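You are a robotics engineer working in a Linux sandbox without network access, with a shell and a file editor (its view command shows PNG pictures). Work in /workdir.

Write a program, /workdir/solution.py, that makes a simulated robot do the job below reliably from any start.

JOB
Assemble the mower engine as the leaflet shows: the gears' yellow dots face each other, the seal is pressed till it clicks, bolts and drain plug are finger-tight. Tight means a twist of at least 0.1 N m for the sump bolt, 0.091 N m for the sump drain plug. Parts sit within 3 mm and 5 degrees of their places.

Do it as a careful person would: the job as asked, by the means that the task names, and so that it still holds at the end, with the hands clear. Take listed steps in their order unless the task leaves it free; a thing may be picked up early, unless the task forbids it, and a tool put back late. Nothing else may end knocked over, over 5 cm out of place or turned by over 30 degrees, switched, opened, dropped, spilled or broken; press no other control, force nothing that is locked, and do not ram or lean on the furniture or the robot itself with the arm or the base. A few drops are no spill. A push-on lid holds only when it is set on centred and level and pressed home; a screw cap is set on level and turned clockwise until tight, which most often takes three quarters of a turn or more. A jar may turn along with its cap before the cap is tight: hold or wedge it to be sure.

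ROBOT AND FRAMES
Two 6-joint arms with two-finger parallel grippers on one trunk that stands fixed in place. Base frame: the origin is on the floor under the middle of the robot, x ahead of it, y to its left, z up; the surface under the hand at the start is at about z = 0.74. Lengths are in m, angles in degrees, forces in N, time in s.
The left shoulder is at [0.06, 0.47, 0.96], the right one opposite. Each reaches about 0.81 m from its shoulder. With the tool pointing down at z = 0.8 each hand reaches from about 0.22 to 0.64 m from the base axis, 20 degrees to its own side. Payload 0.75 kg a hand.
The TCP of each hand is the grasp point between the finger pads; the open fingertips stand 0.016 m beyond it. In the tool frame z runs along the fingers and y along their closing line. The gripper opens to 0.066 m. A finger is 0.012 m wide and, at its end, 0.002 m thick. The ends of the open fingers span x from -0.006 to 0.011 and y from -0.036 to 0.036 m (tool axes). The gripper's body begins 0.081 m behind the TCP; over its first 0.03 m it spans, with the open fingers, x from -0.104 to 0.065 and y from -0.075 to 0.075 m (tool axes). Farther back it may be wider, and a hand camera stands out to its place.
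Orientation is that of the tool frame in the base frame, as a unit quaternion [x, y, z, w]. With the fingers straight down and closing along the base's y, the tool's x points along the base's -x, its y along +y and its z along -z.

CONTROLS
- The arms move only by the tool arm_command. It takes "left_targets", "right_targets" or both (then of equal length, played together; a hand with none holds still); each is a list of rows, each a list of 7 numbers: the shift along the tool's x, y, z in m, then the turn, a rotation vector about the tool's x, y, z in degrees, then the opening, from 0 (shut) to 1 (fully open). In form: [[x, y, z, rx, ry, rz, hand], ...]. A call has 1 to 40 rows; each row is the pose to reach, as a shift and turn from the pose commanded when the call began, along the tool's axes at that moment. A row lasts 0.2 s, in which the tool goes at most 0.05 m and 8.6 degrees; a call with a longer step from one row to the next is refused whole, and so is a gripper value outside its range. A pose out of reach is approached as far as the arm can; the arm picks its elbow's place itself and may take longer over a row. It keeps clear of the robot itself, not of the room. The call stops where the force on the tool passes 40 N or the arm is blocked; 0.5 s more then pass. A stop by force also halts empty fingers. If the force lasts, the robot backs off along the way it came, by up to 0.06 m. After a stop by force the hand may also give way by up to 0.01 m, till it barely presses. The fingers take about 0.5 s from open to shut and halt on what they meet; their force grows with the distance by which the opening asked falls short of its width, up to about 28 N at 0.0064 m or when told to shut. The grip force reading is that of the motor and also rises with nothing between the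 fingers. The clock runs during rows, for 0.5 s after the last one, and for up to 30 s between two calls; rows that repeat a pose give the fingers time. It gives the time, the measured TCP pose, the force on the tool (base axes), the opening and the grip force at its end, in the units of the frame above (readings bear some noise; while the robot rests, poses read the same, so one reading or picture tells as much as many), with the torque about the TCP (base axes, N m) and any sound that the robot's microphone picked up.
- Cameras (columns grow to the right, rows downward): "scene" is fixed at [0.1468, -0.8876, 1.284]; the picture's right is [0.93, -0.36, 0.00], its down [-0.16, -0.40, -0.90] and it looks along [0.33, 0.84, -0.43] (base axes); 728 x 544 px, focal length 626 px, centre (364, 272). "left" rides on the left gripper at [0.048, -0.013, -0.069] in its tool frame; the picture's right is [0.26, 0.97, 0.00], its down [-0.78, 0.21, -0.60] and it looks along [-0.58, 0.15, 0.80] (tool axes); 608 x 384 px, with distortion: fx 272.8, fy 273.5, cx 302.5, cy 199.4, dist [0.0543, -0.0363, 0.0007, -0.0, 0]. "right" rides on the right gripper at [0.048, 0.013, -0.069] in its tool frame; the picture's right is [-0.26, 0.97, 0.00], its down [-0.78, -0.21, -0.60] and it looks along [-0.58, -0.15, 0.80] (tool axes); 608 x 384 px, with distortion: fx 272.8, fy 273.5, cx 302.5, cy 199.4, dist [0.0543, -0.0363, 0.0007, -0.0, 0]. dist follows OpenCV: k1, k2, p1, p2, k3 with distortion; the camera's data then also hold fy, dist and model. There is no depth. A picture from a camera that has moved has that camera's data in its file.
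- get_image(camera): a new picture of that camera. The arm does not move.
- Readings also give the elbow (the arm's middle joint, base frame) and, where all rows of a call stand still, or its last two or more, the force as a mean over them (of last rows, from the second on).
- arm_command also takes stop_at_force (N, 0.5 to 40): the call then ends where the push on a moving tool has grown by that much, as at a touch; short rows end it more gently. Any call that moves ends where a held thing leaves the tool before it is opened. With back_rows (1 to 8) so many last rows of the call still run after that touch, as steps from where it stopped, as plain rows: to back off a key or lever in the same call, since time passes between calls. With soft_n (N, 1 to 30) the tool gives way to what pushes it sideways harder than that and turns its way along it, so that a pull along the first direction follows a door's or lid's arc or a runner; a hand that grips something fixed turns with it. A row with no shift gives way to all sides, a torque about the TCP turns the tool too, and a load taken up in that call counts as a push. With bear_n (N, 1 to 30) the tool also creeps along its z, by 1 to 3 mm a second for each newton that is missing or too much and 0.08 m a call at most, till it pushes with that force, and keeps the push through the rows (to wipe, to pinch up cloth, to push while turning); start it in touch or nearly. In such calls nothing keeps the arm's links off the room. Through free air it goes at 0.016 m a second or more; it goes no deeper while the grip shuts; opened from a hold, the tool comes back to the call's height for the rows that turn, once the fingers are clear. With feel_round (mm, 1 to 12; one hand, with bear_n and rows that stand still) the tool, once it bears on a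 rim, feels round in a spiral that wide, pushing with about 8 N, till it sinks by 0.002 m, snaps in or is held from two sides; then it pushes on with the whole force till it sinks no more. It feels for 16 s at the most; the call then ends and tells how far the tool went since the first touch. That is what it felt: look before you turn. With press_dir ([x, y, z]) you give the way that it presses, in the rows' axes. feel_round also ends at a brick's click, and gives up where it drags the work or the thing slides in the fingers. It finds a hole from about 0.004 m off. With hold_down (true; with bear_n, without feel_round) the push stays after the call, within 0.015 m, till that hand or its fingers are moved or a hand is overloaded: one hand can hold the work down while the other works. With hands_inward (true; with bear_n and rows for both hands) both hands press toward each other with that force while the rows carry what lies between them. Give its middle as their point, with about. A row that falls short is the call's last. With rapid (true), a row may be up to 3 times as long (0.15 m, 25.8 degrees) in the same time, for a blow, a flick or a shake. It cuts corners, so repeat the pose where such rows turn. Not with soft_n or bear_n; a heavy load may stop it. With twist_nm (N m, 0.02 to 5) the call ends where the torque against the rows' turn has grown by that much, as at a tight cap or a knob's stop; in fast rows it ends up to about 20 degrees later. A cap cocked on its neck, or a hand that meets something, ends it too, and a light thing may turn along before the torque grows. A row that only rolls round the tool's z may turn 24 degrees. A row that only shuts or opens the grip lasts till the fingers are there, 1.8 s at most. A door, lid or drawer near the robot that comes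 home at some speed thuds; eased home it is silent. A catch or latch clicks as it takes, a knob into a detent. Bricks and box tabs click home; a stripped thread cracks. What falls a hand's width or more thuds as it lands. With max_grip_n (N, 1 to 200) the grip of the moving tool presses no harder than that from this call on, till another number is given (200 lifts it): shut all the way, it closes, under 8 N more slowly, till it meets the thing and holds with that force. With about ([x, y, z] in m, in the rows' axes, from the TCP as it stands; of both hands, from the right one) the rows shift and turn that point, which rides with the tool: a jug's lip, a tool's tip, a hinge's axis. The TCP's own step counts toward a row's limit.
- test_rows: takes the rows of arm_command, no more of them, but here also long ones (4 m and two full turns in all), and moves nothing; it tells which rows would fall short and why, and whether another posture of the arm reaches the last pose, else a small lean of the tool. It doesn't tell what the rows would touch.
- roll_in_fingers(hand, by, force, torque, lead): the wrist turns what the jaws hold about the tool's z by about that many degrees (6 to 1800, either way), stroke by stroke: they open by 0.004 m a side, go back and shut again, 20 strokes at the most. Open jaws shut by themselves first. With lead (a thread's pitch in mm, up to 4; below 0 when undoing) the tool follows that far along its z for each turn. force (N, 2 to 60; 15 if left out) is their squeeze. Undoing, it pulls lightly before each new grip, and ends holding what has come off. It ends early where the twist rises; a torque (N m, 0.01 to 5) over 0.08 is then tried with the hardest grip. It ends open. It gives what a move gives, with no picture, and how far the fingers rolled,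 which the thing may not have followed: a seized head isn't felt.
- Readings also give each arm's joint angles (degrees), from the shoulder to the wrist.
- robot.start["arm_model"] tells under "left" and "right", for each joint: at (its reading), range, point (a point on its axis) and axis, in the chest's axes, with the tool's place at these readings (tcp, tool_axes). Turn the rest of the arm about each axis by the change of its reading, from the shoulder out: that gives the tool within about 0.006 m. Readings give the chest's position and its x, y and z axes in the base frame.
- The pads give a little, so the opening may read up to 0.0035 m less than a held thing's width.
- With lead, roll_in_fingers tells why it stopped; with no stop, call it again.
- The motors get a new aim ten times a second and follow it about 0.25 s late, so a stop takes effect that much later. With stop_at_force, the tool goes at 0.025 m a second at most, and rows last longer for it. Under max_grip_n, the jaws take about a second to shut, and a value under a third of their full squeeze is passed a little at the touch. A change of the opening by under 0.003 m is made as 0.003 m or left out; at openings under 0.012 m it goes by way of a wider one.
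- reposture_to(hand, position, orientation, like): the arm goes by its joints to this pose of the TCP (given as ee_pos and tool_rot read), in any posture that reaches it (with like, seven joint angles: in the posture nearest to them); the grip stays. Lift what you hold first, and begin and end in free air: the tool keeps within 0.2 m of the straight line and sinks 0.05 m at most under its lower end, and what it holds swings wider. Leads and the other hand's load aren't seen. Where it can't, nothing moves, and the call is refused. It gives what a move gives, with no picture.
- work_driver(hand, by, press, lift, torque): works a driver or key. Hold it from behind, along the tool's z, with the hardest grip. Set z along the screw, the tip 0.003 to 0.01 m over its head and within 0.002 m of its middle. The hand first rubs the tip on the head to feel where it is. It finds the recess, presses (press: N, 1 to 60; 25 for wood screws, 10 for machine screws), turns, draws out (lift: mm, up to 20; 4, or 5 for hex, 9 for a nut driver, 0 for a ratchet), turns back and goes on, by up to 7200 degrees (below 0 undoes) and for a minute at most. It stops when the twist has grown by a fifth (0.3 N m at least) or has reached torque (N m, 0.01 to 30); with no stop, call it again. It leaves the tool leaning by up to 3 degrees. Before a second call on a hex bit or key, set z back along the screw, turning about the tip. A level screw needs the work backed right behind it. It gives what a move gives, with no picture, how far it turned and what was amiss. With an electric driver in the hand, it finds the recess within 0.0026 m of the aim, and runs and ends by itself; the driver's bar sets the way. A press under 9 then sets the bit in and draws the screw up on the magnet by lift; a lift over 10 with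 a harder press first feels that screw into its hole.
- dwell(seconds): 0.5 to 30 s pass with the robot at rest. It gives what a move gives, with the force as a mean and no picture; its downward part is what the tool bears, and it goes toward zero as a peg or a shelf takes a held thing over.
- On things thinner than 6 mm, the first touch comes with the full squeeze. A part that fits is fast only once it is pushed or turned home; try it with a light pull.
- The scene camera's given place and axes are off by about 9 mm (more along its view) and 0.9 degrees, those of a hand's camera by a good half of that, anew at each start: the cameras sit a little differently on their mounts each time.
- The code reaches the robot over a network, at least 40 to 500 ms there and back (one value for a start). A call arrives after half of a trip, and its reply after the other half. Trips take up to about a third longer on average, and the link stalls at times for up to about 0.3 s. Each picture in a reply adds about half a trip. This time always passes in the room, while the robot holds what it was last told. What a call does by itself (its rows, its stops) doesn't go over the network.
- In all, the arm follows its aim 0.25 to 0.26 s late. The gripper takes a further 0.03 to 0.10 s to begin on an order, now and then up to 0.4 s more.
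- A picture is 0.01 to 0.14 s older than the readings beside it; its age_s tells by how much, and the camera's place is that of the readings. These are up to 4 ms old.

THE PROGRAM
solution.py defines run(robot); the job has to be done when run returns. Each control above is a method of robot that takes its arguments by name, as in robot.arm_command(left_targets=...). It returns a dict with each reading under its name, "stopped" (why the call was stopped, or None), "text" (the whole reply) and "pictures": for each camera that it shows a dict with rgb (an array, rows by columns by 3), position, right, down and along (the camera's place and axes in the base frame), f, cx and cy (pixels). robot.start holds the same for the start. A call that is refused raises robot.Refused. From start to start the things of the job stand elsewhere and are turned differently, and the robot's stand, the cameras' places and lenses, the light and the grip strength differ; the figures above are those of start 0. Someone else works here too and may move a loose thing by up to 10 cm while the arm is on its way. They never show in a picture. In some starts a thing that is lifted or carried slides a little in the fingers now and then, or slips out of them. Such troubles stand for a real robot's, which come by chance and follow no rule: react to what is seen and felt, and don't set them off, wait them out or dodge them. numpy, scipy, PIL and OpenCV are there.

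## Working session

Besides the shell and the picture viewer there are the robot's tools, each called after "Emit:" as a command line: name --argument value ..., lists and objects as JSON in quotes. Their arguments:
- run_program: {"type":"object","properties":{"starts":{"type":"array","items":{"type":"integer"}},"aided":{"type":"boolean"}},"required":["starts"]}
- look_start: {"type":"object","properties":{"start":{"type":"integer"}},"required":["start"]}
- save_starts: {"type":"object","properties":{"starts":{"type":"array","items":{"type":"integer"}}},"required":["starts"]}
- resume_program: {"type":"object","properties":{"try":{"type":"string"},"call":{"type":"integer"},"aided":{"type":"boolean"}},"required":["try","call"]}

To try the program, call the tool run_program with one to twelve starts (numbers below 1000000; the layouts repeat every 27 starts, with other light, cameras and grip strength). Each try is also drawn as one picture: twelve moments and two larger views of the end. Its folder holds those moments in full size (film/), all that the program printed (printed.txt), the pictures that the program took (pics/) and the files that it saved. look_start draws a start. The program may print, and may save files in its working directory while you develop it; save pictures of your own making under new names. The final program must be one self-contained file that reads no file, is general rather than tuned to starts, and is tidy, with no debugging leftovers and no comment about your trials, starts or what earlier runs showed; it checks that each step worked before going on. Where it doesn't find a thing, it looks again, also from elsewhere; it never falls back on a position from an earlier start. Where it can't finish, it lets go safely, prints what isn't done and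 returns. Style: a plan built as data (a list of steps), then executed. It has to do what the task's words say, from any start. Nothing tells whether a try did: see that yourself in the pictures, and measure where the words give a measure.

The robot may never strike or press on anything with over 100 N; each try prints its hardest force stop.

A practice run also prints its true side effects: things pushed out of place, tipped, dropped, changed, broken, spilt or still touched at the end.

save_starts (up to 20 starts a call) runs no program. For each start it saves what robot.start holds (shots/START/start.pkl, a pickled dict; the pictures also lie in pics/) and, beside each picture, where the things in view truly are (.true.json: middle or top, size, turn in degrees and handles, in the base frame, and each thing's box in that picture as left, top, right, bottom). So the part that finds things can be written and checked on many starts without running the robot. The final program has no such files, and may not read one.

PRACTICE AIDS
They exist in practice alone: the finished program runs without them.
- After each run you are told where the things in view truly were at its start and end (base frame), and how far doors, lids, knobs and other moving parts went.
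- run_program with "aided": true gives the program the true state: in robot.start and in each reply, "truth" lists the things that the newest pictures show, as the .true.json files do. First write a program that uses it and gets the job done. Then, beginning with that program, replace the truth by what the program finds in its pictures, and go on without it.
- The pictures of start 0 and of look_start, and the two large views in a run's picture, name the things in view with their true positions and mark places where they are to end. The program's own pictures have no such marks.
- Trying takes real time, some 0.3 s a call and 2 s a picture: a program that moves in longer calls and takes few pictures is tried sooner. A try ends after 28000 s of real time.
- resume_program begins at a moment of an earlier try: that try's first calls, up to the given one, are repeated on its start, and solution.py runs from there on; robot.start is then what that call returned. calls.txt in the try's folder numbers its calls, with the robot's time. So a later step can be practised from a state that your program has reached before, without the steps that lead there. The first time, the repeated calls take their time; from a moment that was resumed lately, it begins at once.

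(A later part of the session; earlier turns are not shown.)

View /workdir/v/a.png

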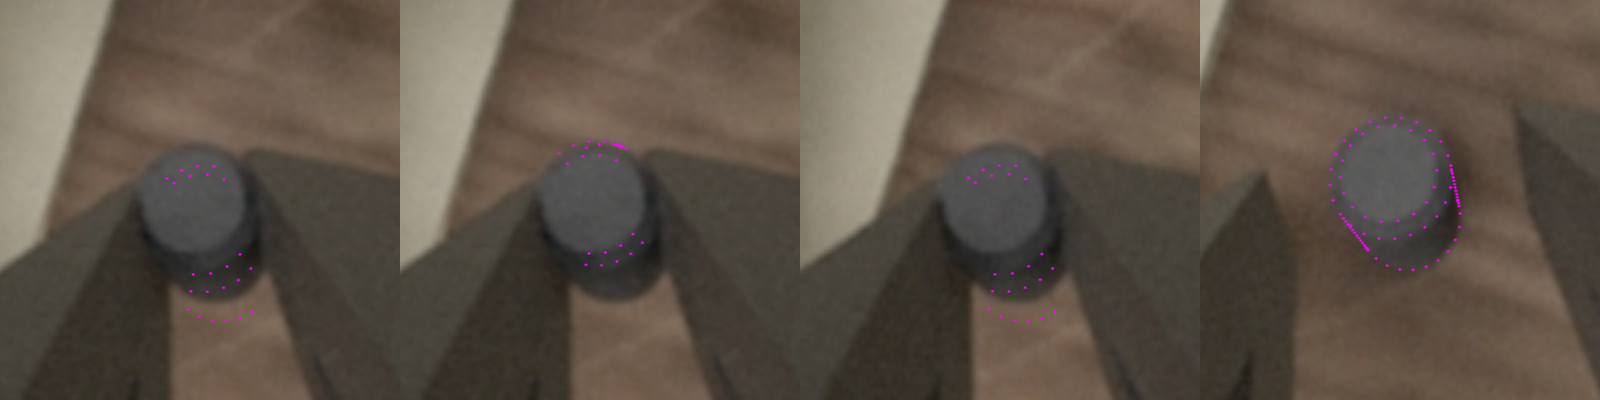

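```bash
cd /workdir; ls dev dev/src; wc -l dev/src/*.py; ls runs | tail -12
```

```text
dev:
__pycache__
ba0.py
build.py
cal_runs.py
cam.py
circ.py
cu.py
e2.py
e3.py
e4.py
ed.py
fit0.py
fit1.py
fit2.py
fit3.py
kin.py
lg.sh
lib.py
mont.py
pick_survey.py
plot.py
show.py
showat.py
showfull.py
showk.py
showlay.py
showtip.py
sol.sh
src
src_040
src_042
src_054
src_058
src_060
src_064
src_v1
t_bench.py
t_bolt.py
t_cal.py
t_cal2.py
t_cal3.py
t_chk.py
t_col.py
t_cov.py
t_dim.py
t_dim2.py
t_dot.py
t_dowel.py
t_drift.py
t_drop.py
t_find.py
t_fix.py
t_foul.py
t_gas.py
t_gas2.py
t_gas3.py
t_gear.py
t_grip.py
t_hard.py
t_map.py
t_meas.py
t_one.py
t_pin.py
t_rake.py
t_rake2.py
t_rake3.py
t_reach.py
t_see.py
t_servo.py
t_spring.py
t_stand.py
t_step.py
t_tint.py
t_touch.py
t_why.py
t_why2.py
tr.py
x0.py
x_body.py
x_one.py
x_pinch.py
x_plug.py
x_probe.py
x_servo.py
x_servo2.py
x_servo3.py
x_soft.py
x_soft2.py
x_soft3.py
x_soft4.py
x_survey.py

dev/src:
a_base.py
b_camera.py
c_arm.py
d_survey.py
e_shapes.py
f_fit.py
g_find.py
h_room.py
i_plan.py
j_shop.py
   206 dev/src/a_base.py
   189 dev/src/b_camera.py
   292 dev/src/c_arm.py
    16 dev/src/d_survey.py
   266 dev/src/e_shapes.py
   188 dev/src/f_fit.py
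   319 dev/src/g_find.py
   166 dev/src/h_room.py
   189 dev/src/i_plan.py
   741 dev/src/j_shop.py
  2572 total
065_start19
065_start8
066_start129
067_start129
068_start129
069_start123
069_start129
069_start19
069_start8
070_start123
070_start19
070_start8
```

```bash
cd /workdir/dev; cat src/j_shop.py
```

```text
# ---------------------------------------------------------------------------- the work

PAD, TIP = np.array([4, 0, 13]) * MM, np.array([4, 0, 15]) * MM
SEEN, PLAIN, FLUSH = 0.62, 0.85, 2 * MM


def slacks(sideways, height, tilt, spin):
    """Weights for a nudge, from how much is allowed in mm and degrees."""
    return np.diag(1 / np.r_[np.array([sideways, sideways, height]) * MM, np.array([tilt, tilt, spin]) * DEG])


def stroke_for(tool):
    """How far the fingers can roll a hexagon in one go."""
    return (120 if tool[2, 2] < -np.cos(7 * DEG) else 60) * DEG


class Load:
    """A thing in the fingers."""

    def __init__(self, arm, thing, hold, grip):
        self.arm, self.thing, self.hold, self.origin = arm, thing, hold, thing.T
        self.score, self.usual, self.doubtful = 1.2, 1.2, False
        inside = inverse(arm.tool) @ thing.T
        pinched = carry(inside, carry(grip, PAD))
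        if not hold.roll:
            inside = turned(inside, righting(inside[:3, 2], unit(inside[:3, 2] * [1, 0, 1])), pinched)
        if thing.kind in THREADED:
            inside = spun(inside, wrap(bearing(inside[1, :2]) - 90 * DEG, 60 * DEG))
        self.inside = self.at_first = shifted(inside, [0, -pinched[1], 0])

    @property
    def T(self):
        return self.arm.tool @ self.inside

    @property
    def grip(self):
        return inverse(self.inside)

    @property
    def lost(self):
        return self.score < 0.5 or self.arm.width < (0.75 * self.hold.width - 1.5) * MM

    def tool_for(self, T):
        return T @ self.grip

    def tool_to_rest(self, T):
        """The tool's pose for setting it down. If it has swung too far, the bench has to turn it back."""
        return T @ inverse(self.at_first) if self.arm.joints_for(self.tool_for(T)) is None else self.tool_for(T)

    def measure(self, others, doubt=0.93, earlier=None):
        """Looks how the thing lies in the fingers; under this share of its usual score, also whether it has slid or swung."""
        view = self.arm.look()
        views = [view]
        if earlier:
            earlier.T = view.T
            views.append(earlier)
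        axes, pinch, own = view.tool[:3, :3], carry(view.tool, PAD), self.T[:3, 2]

        def merit(fit):
            """The farther off a fit is, the better it has to be."""
            moved = norm(self.thing.at(fit[1]).points(50) - self.thing.at(self.T).points(50)).mean()
            return fit[0] - min(moved / (16 * MM), 0.27)

        def drawn(T):
            thing, lever = self.thing.at(T), T[:3, 3] - pinch
            likely = np.vstack([freedom((0.7, 0.3, 0.7), (2 if thing.kind == 'gasket' else 0.5, 2, 0), axes, lever),
                                np.r_[np.cross(own, lever), own] * DEG])
            thing.T = refine(T, sightings(thing, views, others, 8 * MM), likely, (5, 3, 2, 1.5, 1.5))
            return rate(thing, sightings(thing, views, others), others), thing.T

        (score, T), self.doubtful = drawn(self.T), False
        if score < doubt * self.usual:
            sights = sightings(self.thing.at(self.T), views, others, 25 * MM)
            swings = [axes[:, 1] * a for a in range(-32, 33, 4)]
            if self.thing.kind == 'gasket':
                swings += [axis * a for axis in (own, axes[:, 0]) for a in range(-12, 13, 2)]
            slides = np.array([np.r_[axes @ [x, 0, z], 0, 0, 0] for x in range(-9, 10) for z in range(-10, 11)]) * MM
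            guesses = [search([turned(self.T, rot(swing * DEG), pinch)], sights, slides, 1.5 * MM) for swing in swings]
            fits = [drawn(drawn(guess)[1]) for guess, _ in sorted(guesses, key=lambda guess: -guess[1])[:5]]
            other = max(fits, key=lambda fit: fit[0])  #dev
            note('slid?', score, other[0], gap(self.inside, inverse(view.tool) @ other[1]) / SCALE) if other[0] > score + 0.1 else 0  #dev
            score, T = max([(score, T), *fits], key=merit)
            self.doubtful = any(fit[0] > score + 0.1 for fit in fits)
        note('measure', self.thing.kind, gap(self.inside, inverse(view.tool) @ T) / SCALE, score, self.arm.width / MM, view=view, things=[self.thing.at(T), self.thing.at(self.T)])  #dev
        self.score, self.usual = score, max(score, self.usual)
        if score > 0.5:
            self.inside = inverse(view.tool) @ T
        return view

    def check(self, others):
        before, view = self.inside, self.measure(others)
        if self.thing.kind in SLIM and (self.doubtful or self.score < 0.5 or norm(gap(before, self.inside)[:3]) > 1.5 * MM):
            # What lies behind a slim part may be taken for it, but not in two pictures from different heights.
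            self.inside = before
            self.arm.lift(15 * MM)
            self.measure(others, earlier=view)
        if self.lost:
            raise Trouble('the %s is not in the fingers' % self.thing.kind)


class Shop:
    """The two arms and what is known of the things on the bench."""

    def __init__(self, robot):
        self.robot = robot
        self.arms = [Arm(robot, hand) for hand in ('left', 'right')]
        self.things, self.mounted, self.bench, self.surveys = [], [], None, 0
        self.busy, self.load, self.views, self.strokes = None, None, [], 16

    @property
    def loose(self):
        return [thing for thing in self.things if thing.kind not in FIXTURES and thing not in self.mounted]

    def others(self, without):
        return [thing for thing in self.things if thing is not without]

    def relief(self, without=None):
        """The other things, as the hand has to keep clear of them. It may touch what the thin washer lies on."""
        thin = without and without.kind == 'washer'
        return Relief([other.at(shifted(other.T, -UP * 4 * MM)) if thin and rests_on(without, other) else other
                       for other in self.others(without)])

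    def place_of(self, step, height):
        for thing in self.things:
            if thing.kind == 'crankcase':
                return thing.T @ pose(np.r_[step.at, height] * MM, rot_z(step.turn))
        raise Trouble('the crankcase is not to be seen')

    # ------------------------------------------------------------------------ getting about

    def move(self, arm, goal, opening=None):
        """Brings an arm to these readings by a way that is clear of everything, and sets the fingers once it is up."""
        load, opening = self.load if self.load and self.load.arm is arm else None, arm.opening if opening is None else opening
        relief, points = self.relief(load and load.thing), hand_points(max(arm.width, opening))
        if load:
            points = np.vstack([points, load.thing.at(load.inside).points(400)])

        def room(way):
            return relief.room(np.array([arm.tool_pose(q) for q in way]), points, 0.6, 12 * MM)

        def across(i, j, arch):
            t = np.linspace(0, 1, int(np.abs((up[i] - down[j]) * [3, 3, 2, 1, 1, 0.7]).sum() / (5 * DEG)) + 3)[:, None]
            return up[i] + (down[j] - up[i]) * t - np.sin(np.pi * t) * SHOULDER * arch * 5 * DEG

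        if arm is not self.busy:
            # A stop of the other arm may have reset this one's commanded pose.
            self.busy, arm.sure = arm, False
        arm.resume()
        if load and arm.strained:
            self.draw_in()
        up, down = arm.ladder(arm.q), arm.ladder(goal)
        rungs = [range(room(ladder).argmax(), len(ladder), 2) for ladder in (up, down)]
        best = -1.0, None
        for choice in sorted(itertools.product(*rungs, (0, 1, 2, 4)), key=lambda c: c[0] + c[1] + 2.5 * c[2]):
            best = max(best, (room(across(*choice)).min(), choice))
            if best[0] > 11 * MM:
                break
        note('move', arm.hand, best) if best[0] < 11 * MM else 0  #dev
        if best[0] < 2 * MM:
            raise Trouble('there is no clear way for the %s arm' % arm.hand)
        i, j, _ = best[1]
        rising, over, sinking = (arm.paced(way, pace) if len(way) > 1 else []
                                 for way, pace in ((up[:i + 1], 0.55), (across(*best[1]), 1.0), (down[j::-1], 0.55)))
        onward = over + sinking + [goal]
        for path, fingers in [(rising, arm.opening), (onward, opening)] if rising and opening > arm.opening else [(rising + onward, opening)]:
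            if not arm.follow(path, opening=fingers):
                raise Trouble('the %s arm was stopped on its way' % arm.hand)

    def draw_in(self):
        """Hauls the load toward the shoulder, high enough to pass over what is in the way."""
        arm, relief = self.load.arm, self.relief(self.load.thing)
        inward, points = unit((arm.chain.shoulder - arm.tool[:3, 3]) * [1, 1, 0]), self.load.thing.at(self.load.inside).points()
        for rise in np.arange(30, 150, 10) * MM:
            way = np.array([shifted(arm.tool, UP * rise + inward * step * MM) for step in range(-10, 120, 10)])
            if relief.room(way, points, 0.6, 12 * MM).min() > 11 * MM:
                break
        arm.haul(shifted(arm.tool, UP * rise))

    def travel(self, arm, T, opening=None):
        """Brings a tool to a pose, with the other arm out of the way."""
        goal = arm.joints_for(T)
        if goal is None:
            raise Trouble('the %s arm does not reach' % arm.hand)
        self.park([other for other in self.arms if other is not arm])
        self.move(arm, goal, opening)

    def stand_over(self, point, tip, opening, rise, without=None, rolling=False, shunned=()):
        """Brings a point of a hand over a point, as upright as it reaches; returns the arm and its pose down there."""
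        relief, options = self.relief(without), []
        stances = [(0, turn) for turn in range(-150, 151, 15)] + list(itertools.product(range(2, 33, 2), (0, -15, 15, -30, 30)))
        for arm, (slant, turn) in itertools.product(self.arms, np.array(stances) * DEG):
            axes = tool_axes(bearing(point - arm.chain.shoulder) + turn, slant)
            # Slanting fingers dip as they roll.
            tool = pose(point + UP * rolling * np.sin(slant) * 10 * MM, axes) @ pose(-tip)
            sweep = np.array([spun(tool, side * stroke_for(tool) / 2) for side in ((-1, 0, 1) if rolling else (0,))])
            cost = awkwardness(arm, sweep, rise, relief, opening).max() + slant / (4 * DEG) + abs(turn) / (90 * DEG)
            cost += sum(12 * np.exp(-norm(carry(tool, arm.mount[:3, 3]) - view.eye) / (60 * MM)) for view in shunned)
            options.append((cost + 0.5 * (arm is not self.busy), arm, tool))
        cost, arm, tool = cheapest(options)
        note('stand', arm.hand, cost, float(np.arccos(-tool[2, 2]) / DEG))  #dev
        if not np.isfinite(cost):
            raise Trouble('no hand reaches the engine')
        self.travel(arm, shifted(tool, UP * rise), opening)
        return arm, tool

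    def park(self, arms):
        for arm in sorted(arms, key=lambda arm: -arm.side * arm.tool[1, 3]):
            if np.abs(arm.q - station(arm, *PARK))[:5].max() > 5 * DEG:
                self.move(arm, station(arm, *PARK))

    # ------------------------------------------------------------------------ looking

    def survey(self):
        """Pictures of the whole bench from both hands, each time from other places."""
        aside = np.array([3, 0, 0, 0, 0, 12]) * DEG * (0, 1, -1, 2, -2)[self.surveys % 5]
        views, self.surveys = [], self.surveys + 1
        self.park(self.arms)
        for arm in self.arms:
            for place in SURVEY:
                self.move(arm, np.clip(station(arm, *place) + aside, Chain.LOW, Chain.HIGH), OPEN)
                views.append(arm.look())
            self.park([arm])
        return views

    def get_ready(self):
        views = self.survey()
        while calibrate(self.arms, views) < 20:
            if self.surveys == 3:
                raise Trouble('the grain of the bench does not show')
            views += self.survey()
        for arm in self.arms:
            find_fingertips(arm, views)
        self.views, (self.things, self.bench) = views, find_all(views, EVERYTHING, [])
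        keep(self, views)  #dev

    def take_stock(self):
        """Looks the bench over again, and seeks the things that are not where they were."""
        views = self.survey()
        for thing in self.loose:
            seen = fit(thing, views, self.things)
            note('stock', thing.kind, thing.middle, seen.score) if seen.score < 0.9 else 0  #dev
            if seen.score > 0.8:
                thing.T = seen.T
            else:
                self.things.remove(thing)
        missing = Counter(EVERYTHING) - Counter(thing.kind for thing in self.things)
        found = find_all(views, list(missing.elements()), self.things, self.bench)[0]
        note('found', *[(t.kind, t.middle / MM, float(lean(t.T) / DEG), t.score) for t in found])  #dev
        self.things += found
        keep(self, views)  #dev

    def seek(self, thing):
        """Finds a thing that has been pushed about, from those places of the survey that show its spot best."""
        others, views = self.others(thing), []
        for view in sorted((sight.view for sight in sightings(thing, self.views, others)), key=self.views.index):
            self.park([arm for arm in self.arms if arm is not view.arm])
            self.move(view.arm, view.q)
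            carried = [self.load.thing.at(self.load.T).points(20)] if self.load and self.load.arm is view.arm else []
            views.append(view.arm.look(carried))
        found, _ = find_all(views, [thing.kind], others, self.bench, thing.middle[:2] - 0.12, (0.24, 0.24))
        note('sought', thing.middle / MM, *[(t.kind, t.middle / MM, float(lean(t.T) / DEG), t.score) for t in found], view=views[0], things=found)  #dev
        if not found:
            raise Trouble('the %s has rolled away' % thing.kind)
        thing.T = found[0].T

    def recognise(self, arm, thing):
        """Looks whether a thing is still about where it was, and notes more exactly where."""
        view = arm.look()
        seen = fit(thing, [view], self.things, 3 * MM, respin=False)
        if seen.score < 0.85:
            other = fit(thing, [view], self.things, 12 * MM)
            seen = other if other.score > seen.score + 0.1 else seen
        note('recognise', thing.kind, gap(thing.T, seen.T) / SCALE, seen.score, view=view, things=[seen])  #dev
        if seen.score > SEEN:
            thing.T = seen.T
        elif visible(thing.points(60), view, self.others(thing)).mean() > 0.3:
            raise Trouble('the %s is not where it was' % thing.kind)

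    def gauge(self, step, thing):
        """Looks how high a part stands over its seat; from elsewhere too, if that is not plain to see."""
        seat, others, views = self.place_of(step, step.seat), self.others(thing), []
        there = thing.at(spun(seat, bearing((inverse(seat) @ thing.T)[:, 0])))
        ahead = np.array([-0.6, 0, 0.8]) * max(65 * MM, 1.3 * thing.radius)
        for attempt in range(3):
            if attempt or step.kind in BROAD:
< truncated lines 288-460 >
...t once the cover is on."""
        closed, troubled = [Thing(step.kind, self.place_of(step, step.seat)) for step in PLAN if step.kind in ('cover', 'bolt')], False

        def hemmed_in(thing):
            relief = Relief(closed + [other for other in self.others(thing) if other.kind not in BROAD])
            return thing.kind not in BROAD and easy_picks(self.arms, thing, relief)[0].cost > TIGHT

        for _ in range(2 * ATTEMPTS):
            try:
                self.free_hands()
                if troubled:
                    self.take_stock()
                costs, troubled = {thing: self.easiest(thing).cost for thing in filter(hemmed_in, self.loose)}, False
                note('hemmed in', *[(t.kind, t.middle / MM, c) for t, c in costs.items()]) if costs else 0  #dev
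                if min(costs.values(), default=np.inf) < CORNERED:
                    self.shift(min(costs, key=costs.get))
                elif not any(map(self.dislodge, sorted(costs, key=costs.get))):
                    return
            except Trouble as trouble:
                troubled = self.mishap(trouble)

    def fetch(self, step):
        """Brings a part for this step over its place; returns its pose for letting go."""
        parts = [thing for thing in self.loose if thing.kind == step.kind]
        for thing in parts:
            self.uncover(thing)
        cost, thing = cheapest((self.easiest(thing).cost, thing) for thing in parts)
        if cost > CORNERED and step.kind not in BROAD:
            self.dislodge(thing)
        for detour in DETOUR * np.array([1, 4, 8, 100]):
            options = [Routes(self, step, thing) for thing in parts]
            pick, routes = min(((routes.best_pick(detour), routes) for routes in options), key=lambda option: option[0].cost)
            note('pick', step.kind, pick.arm.hand, pick.cost, pick.hold, float(np.arccos(-(routes.thing.T @ pick.grip)[2, 2]) / DEG))  #dev
            if not np.isfinite(pick.cost):
                break
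            self.take(routes.thing, pick)
            goal, parts = self.bring(routes, detour), [routes.thing]
            if goal is not None:
                return goal
        raise Trouble('no hand can bring the %s to its place' % step.kind)

    # ------------------------------------------------------------------------ fitting

    def mount(self, step):
        if all(thing.kind != step.kind for thing in self.loose):
            # What is nowhere on the bench may be in its place.
            self.things.append(Thing(step.kind, self.place_of(step, step.seat)))
            return self.mounted.append(self.things[-1])
        goal = self.fetch(step)
        Insertion(self, step, goal).run()
        self.mounted.append(self.load.thing)
        self.let_go(max(HOVER, clearance(step, step.release)))

    def screw(self, step, thing, proud):
        """Turns a hexagon clockwise, stroke by stroke, till the wrist twice in a row feels it tight."""
        hold, seat, tip = HOLDS[step.kind][0], self.place_of(step, step.seat), np.array([0, 0, 11 * MM])
        opening = (hold.across + 7) * MM
        arm, home = self.stand_over(carry(seat, UP * (hold.floor + 5.5) * MM), tip, opening, HOVER + proud, thing, True)
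        stroke = stroke_for(home)
        arm.glide(spun(shifted(home, UP * (proud + 14 * MM)), -stroke / 2))
        tight = 0
        for count in range(int(10 * 360 * DEG / stroke)):
            tool = spun(shifted(home, UP * max(proud - THREAD * count * stroke / (360 * DEG), 0)), -stroke / 2)
            if count == 0 or not arm.sure:
                arm.glide(tool, 0.03)
            arm.settle(tool, carry(tool, tip), slacks(1.6, 1.5, 4, 4), 3)
            before = arm.q[5]  #dev
            tight = 0 if arm.roll(stroke, 0.0, twist_nm=0.15) else tight + 1
            gripped = 0.75 * hold.width < arm.width / MM < hold.across + 1
            note('stroke', count, (arm.q[5] - before) / DEG, arm.width / MM, gap(arm.tool, tool)[:3] / MM, arm.force) if tight or not gripped or count % 8 == 0 else 0  #dev
            if tight:
                arm.grip(opening)
            else:
                arm.roll(-stroke, opening)
            if tight == 2 or not gripped:
                break
        arm.glide(shifted(home, UP * HOVER))
        if tight < 2 or not gripped:
            raise Trouble('the %s does not get tight' % step.kind)

    def touch(self, point, proud, opening, rise, thing):
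        """Sets the fingertips on a thing that is so much higher than a point; returns the arm and its pose at the point."""
        arm, tool = self.stand_over(point, TIP, opening, rise, thing)
        # Of slanting fingertips only one corner bears.
        tool = tool @ pose([-5 * MM * np.tanh(np.arccos(min(-tool[2, 2], 1)) / (3 * DEG)), 0, 0])
        arm.settle(shifted(tool, UP * rise), point + UP * rise, slacks(1, 2, 1, 3), 4)
        arm.poise(shifted(tool, UP * proud), point + UP * proud, slacks(0.7, 1.5, 1, 3), 6 * MM)
        arm.dip(arm.tool[2, 3] - tool[2, 3] - proud + 2 * MM)
        note('touched', gap(tool, arm.tool) / SCALE, arm.force)  #dev
        return arm, tool

    def press(self, step, thing, proud):
        """Presses a part home with the fingertips."""
        top = carry(self.place_of(step, step.seat), UP * thing.shape.high[2])
        rise = max(HOVER, proud + 14 * MM, clearance(step, step.seat + thing.shape.high[2] / MM))
        arm, home = self.touch(top, max(proud, 0), PRESSING[step.kind] * MM, rise, thing)
        arm.shove(shifted(home, -UP * 3 * MM), 32 if step.kind == 'seal' else 26 if step.finish else 14)
        if step.finish and arm.tool[2, 3] > home[2, 3] + 2.5 * MM:
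            # A part that is cocked comes free as it is turned to and fro under the fingers.
            for turn in np.array([25, -25, 0]) * DEG:
                arm.bear(turned(shifted(home, UP * (arm.tool[2, 3] - home[2, 3])), rot(home[:3, 2] * turn), carry(arm.tool, TIP)), -UP * 12)
                note('twisted', gap(home, arm.tool) / SCALE, arm.force)  #dev
            arm.mishaps.append(home)
        note('pressed', gap(home, arm.tool) / SCALE, arm.force)  #dev
        arm.relax()
        arm.glide(shifted(home, UP * rise))

    def coax(self, step, thing, proud):
        """Slides the gasket about under a fingertip, till an eye that rests on its dowel drops over it."""
        eyes, pins = (carry(T, feet(step.kind)) for T in (thing.T, self.place_of(step, step.seat)))
        k = max((0, 1), key=lambda k: (eyes[k, 2] > pins[k, 2] + proud / 2, -norm((eyes[k] - pins[k])[:2])))
        arm, tool = self.touch(eyes[k] + unit(eyes[1 - k] - eyes[k]) * 8.5 * MM + UP * thing.shape.high[2], 0.0, 0.0, HOVER, thing)
        way = (pins[k] - eyes[k]) * [1, 1, 0] - UP * 4 * MM
        ring = [way + level(turn) * min(0.6 + turn / 5, 2.5) * MM for turn in np.arange(0, 15, 0.6)]
        arm.follow(arm.readings([shifted(tool, by) for by in [way * t - UP * 4 * MM * (1 - t) for t in eased(8)] + ring]), free=False)
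        note('coaxed', k, way / MM, gap(tool, arm.tool) / SCALE, arm.force)  #dev
        arm.glide(shifted(tool, way + UP * HOVER))

    def secure(self, step, thing):
        """Finishes a part that has been set in; says whether it is home, or has to be set in anew."""
        flush = FLUSH * (2.25 if step.kind == 'seal' else 1.75 if step.kind in (*THREADED, 'gasket') else 1.25)
        proud, remedy = self.gauge(step, thing), step.finish or REMEDIES.get(step.kind)

        def silent():
            return step.kind == 'seal' and not any(arm.clicks for arm in self.arms)

        for count in range(5 if step.kind == 'gasket' else 2):
            if remedy and (proud > flush or silent() or (step.finish and not count)):
                getattr(self, remedy)(step, thing, proud)
                proud = self.gauge(step, thing)
        seat = self.place_of(step, step.seat)
        spin = bearing((inverse(seat) @ thing.T)[:, 0])
        if proud < flush and not silent() and (abs(spin) < 3 * DEG or step.kind not in KEYED):
            thing.T = spun(seat, spin)
            return True
        if step.finish:
            raise Trouble('the %s does not go home' % step.kind)
        return False

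    # ------------------------------------------------------------------------ the job

    def free_hands(self):
        """Sets down what a hand may still hold; returns the load that it has lost."""
        if self.load:
            self.load.measure(self.others(self.load.thing))
            if self.load.arm.width > 2 * MM and not (self.load.lost and self.load.thing.kind in GENTLE):
                self.lay_aside()
        lost, self.load = self.load, None
        for arm in self.arms:
            arm.burden = 0.0
        return lost

    def mishap(self, trouble):
        """Notes where something went wrong, so that the next try goes another way."""
        note('TROUBLE', trouble)  #dev
        print('Trouble: %s.' % trouble)
        self.busy.mishaps.append(self.busy.tool)
        return True

    def carry_out(self, number, step):
        troubled = False
        if step.kind == 'gasket':
            self.make_room()
        for arm in self.arms:
            arm.clicks, arm.mishaps = 0, []
        for _ in range(ATTEMPTS):
            try:
                lost = self.free_hands()
                if lost and norm((lost.T - self.place_of(step, 0))[:2, 3]) < 15 * MM:
                    # It may have dropped into its place.
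                    lost.thing.T = lost.T
                    self.mounted.append(lost.thing)
                if len(self.mounted) == number:
                    if troubled:
                        self.take_stock()
                    self.mount(step)
                if self.secure(step, self.mounted[number]):
                    return
                note('AGAIN')  #dev
                self.mounted.pop()
                troubled = False
            except Trouble as trouble:
                troubled = self.mishap(trouble)
        raise Trouble('the %s could not be fitted' % step.kind)


class Insertion:
    """Leads the load down its axis to the pose for letting go."""

    def __init__(self, shop, step, goal):
        self.load, self.arm, self.others = shop.load, shop.load.arm, shop.others(shop.load.thing)
        self.step, self.goal, self.feet = step, goal, feet(step.kind)
        self.slack = slacks(0.5, 1.2, *((0.5, 0.25) if step.kind in BROAD else (1, 1 if step.kind in KEYED else 4)))

    def part_at(self, height):
        return shifted(self.goal, UP * (height - self.step.release) * MM)

    def tool_at(self, height):
        return self.load.tool_for(self.part_at(height))

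    @property
    def height(self):
        return (carry(self.load.T, self.feet)[:, 2].max() - self.goal[2, 3]) / MM + self.step.release

    @property
    def astray(self):
        return norm((carry(self.load.T, self.feet) - carry(self.goal, self.feet))[:, :2]).max()

    def lower(self, mouth, aside):
        """Aims at a mouth, or so much beside it, and dips the part in."""
        part = spun(shifted(self.part_at(mouth), aside), aside[0] / (60 * MM) * (mouth == DOWEL_END))
        self.arm.poise(self.load.tool_for(part), carry(part, self.feet.mean(0)), self.slack)
        note('over mouth', gap(self.load.T, part) / SCALE)  #dev
        self.arm.dip((self.height - max(mouth - 8, self.step.release - 2.5)) * MM)
        note('dipped', self.height - mouth, gap(self.load.T, self.part_at(self.height)) / SCALE, self.arm.force)  #dev

    def enters(self, mouth, attempt):
        """Tries a mouth, each time a little elsewhere; says whether the part is in it."""
        arm, step = self.arm, self.step
        if attempt:
            arm.glide(shifted(arm.tool, UP * max(mouth + 5 - self.height, 1) * MM), 0.03)
            if step.kind in SLIM:
                self.load.check(self.others)
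        if self.height > mouth + 2 or attempt:
            self.lower(mouth, level(attempt * 137.5 * DEG) * np.sqrt(max(attempt - 1, 0)) * 0.6 * MM)
        inside = max(mouth - 4, step.release + 2)
        if step.kind not in SLIM:
            arm.shove(self.tool_at(inside - 0.5), step.force)
            self.load.measure(self.others)
            return self.height < inside and self.astray < 6 * MM
        # Pushed hard against the rim, a slim part would keel over in the fingers.
        for depth, force in ((0.2 * (1 - attempt), 8), (1.5, step.force)):
            if self.height < mouth - depth:
                arm.shove(self.tool_at(inside - 0.5), min(force, step.force), 2.5 * MM)
        return self.height < inside and self.astray < 4 * MM and (step.kind != 'plug' or self.caught())

    def caught(self):
        """The plug has nothing to guide it, so it gets its first turn here; then it has to withstand a light pull."""
        arm, part = self.arm, self.part_at(self.height - 2.5)
        arm.follow(arm.readings([self.load.tool_for(spun(part, -FIRST_TURN * t)) for t in eased(10)]), free=False)
        before = self.height
        arm.glide(shifted(arm.tool, UP * 6 * MM), 0.02, free=False)
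        note('pulled', self.height - before, self.arm.force)  #dev
        return self.height < before + 2

    def run(self):
        arm, step = self.arm, self.step
        if step.kind == 'gasket':
            # It would buckle if it were pushed or pulled on its dowels in the grip.
            arm.glide(self.tool_at(step.mouths[0] + 8))
            self.load.check(self.others)
            return self.lower(step.mouths[0], np.zeros(3))
        for mouth in step.mouths:
            if not any(self.enters(mouth, attempt) or self.load.lost for attempt in range(10)):
                raise Trouble('the %s does not go in' % step.kind)
            if self.load.lost:
                return
        if self.height > step.release + 1.5 and step.kind != 'plug':
            arm.glide(self.tool_at(step.release - 3 * (step.release == step.seat)), 0.03, free=False)
            if step.release > CRANK_STEP:
                arm.settle(self.tool_at(step.release), self.goal[:3, 3], self.slack, 4)
            arm.shove(self.tool_at(step.release + 1.5), step.force)
        if step.kind == 'dowel':
            # It keeps the lean that it is left with.
            arm.settle(self.tool_at(self.height), carry(self.tool_at(self.height), PAD), slacks(0.6, 3, 3, 5), 4)
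        note('seated', self.height - step.release, gap(self.load.T, self.part_at(self.height)) / SCALE, arm.force)  #dev


def run(robot):
    shop, done = Shop(robot), 0
    try:
        shop.get_ready()
        for number, step in enumerate(PLAN):
            shop.carry_out(number, step)
            done += 1
    except (Trouble, robot.Refused) as trouble:
        print('Stopped, as %s. Not done: %s.' % (trouble, ', '.join(step.kind for step in PLAN[done:])))
    for tidy in (shop.free_hands, lambda: shop.park(shop.arms)):
        try:
            tidy()
        except (Trouble, robot.Refused) as trouble:
            print('The hands may not be clear, as %s.' % trouble)
```

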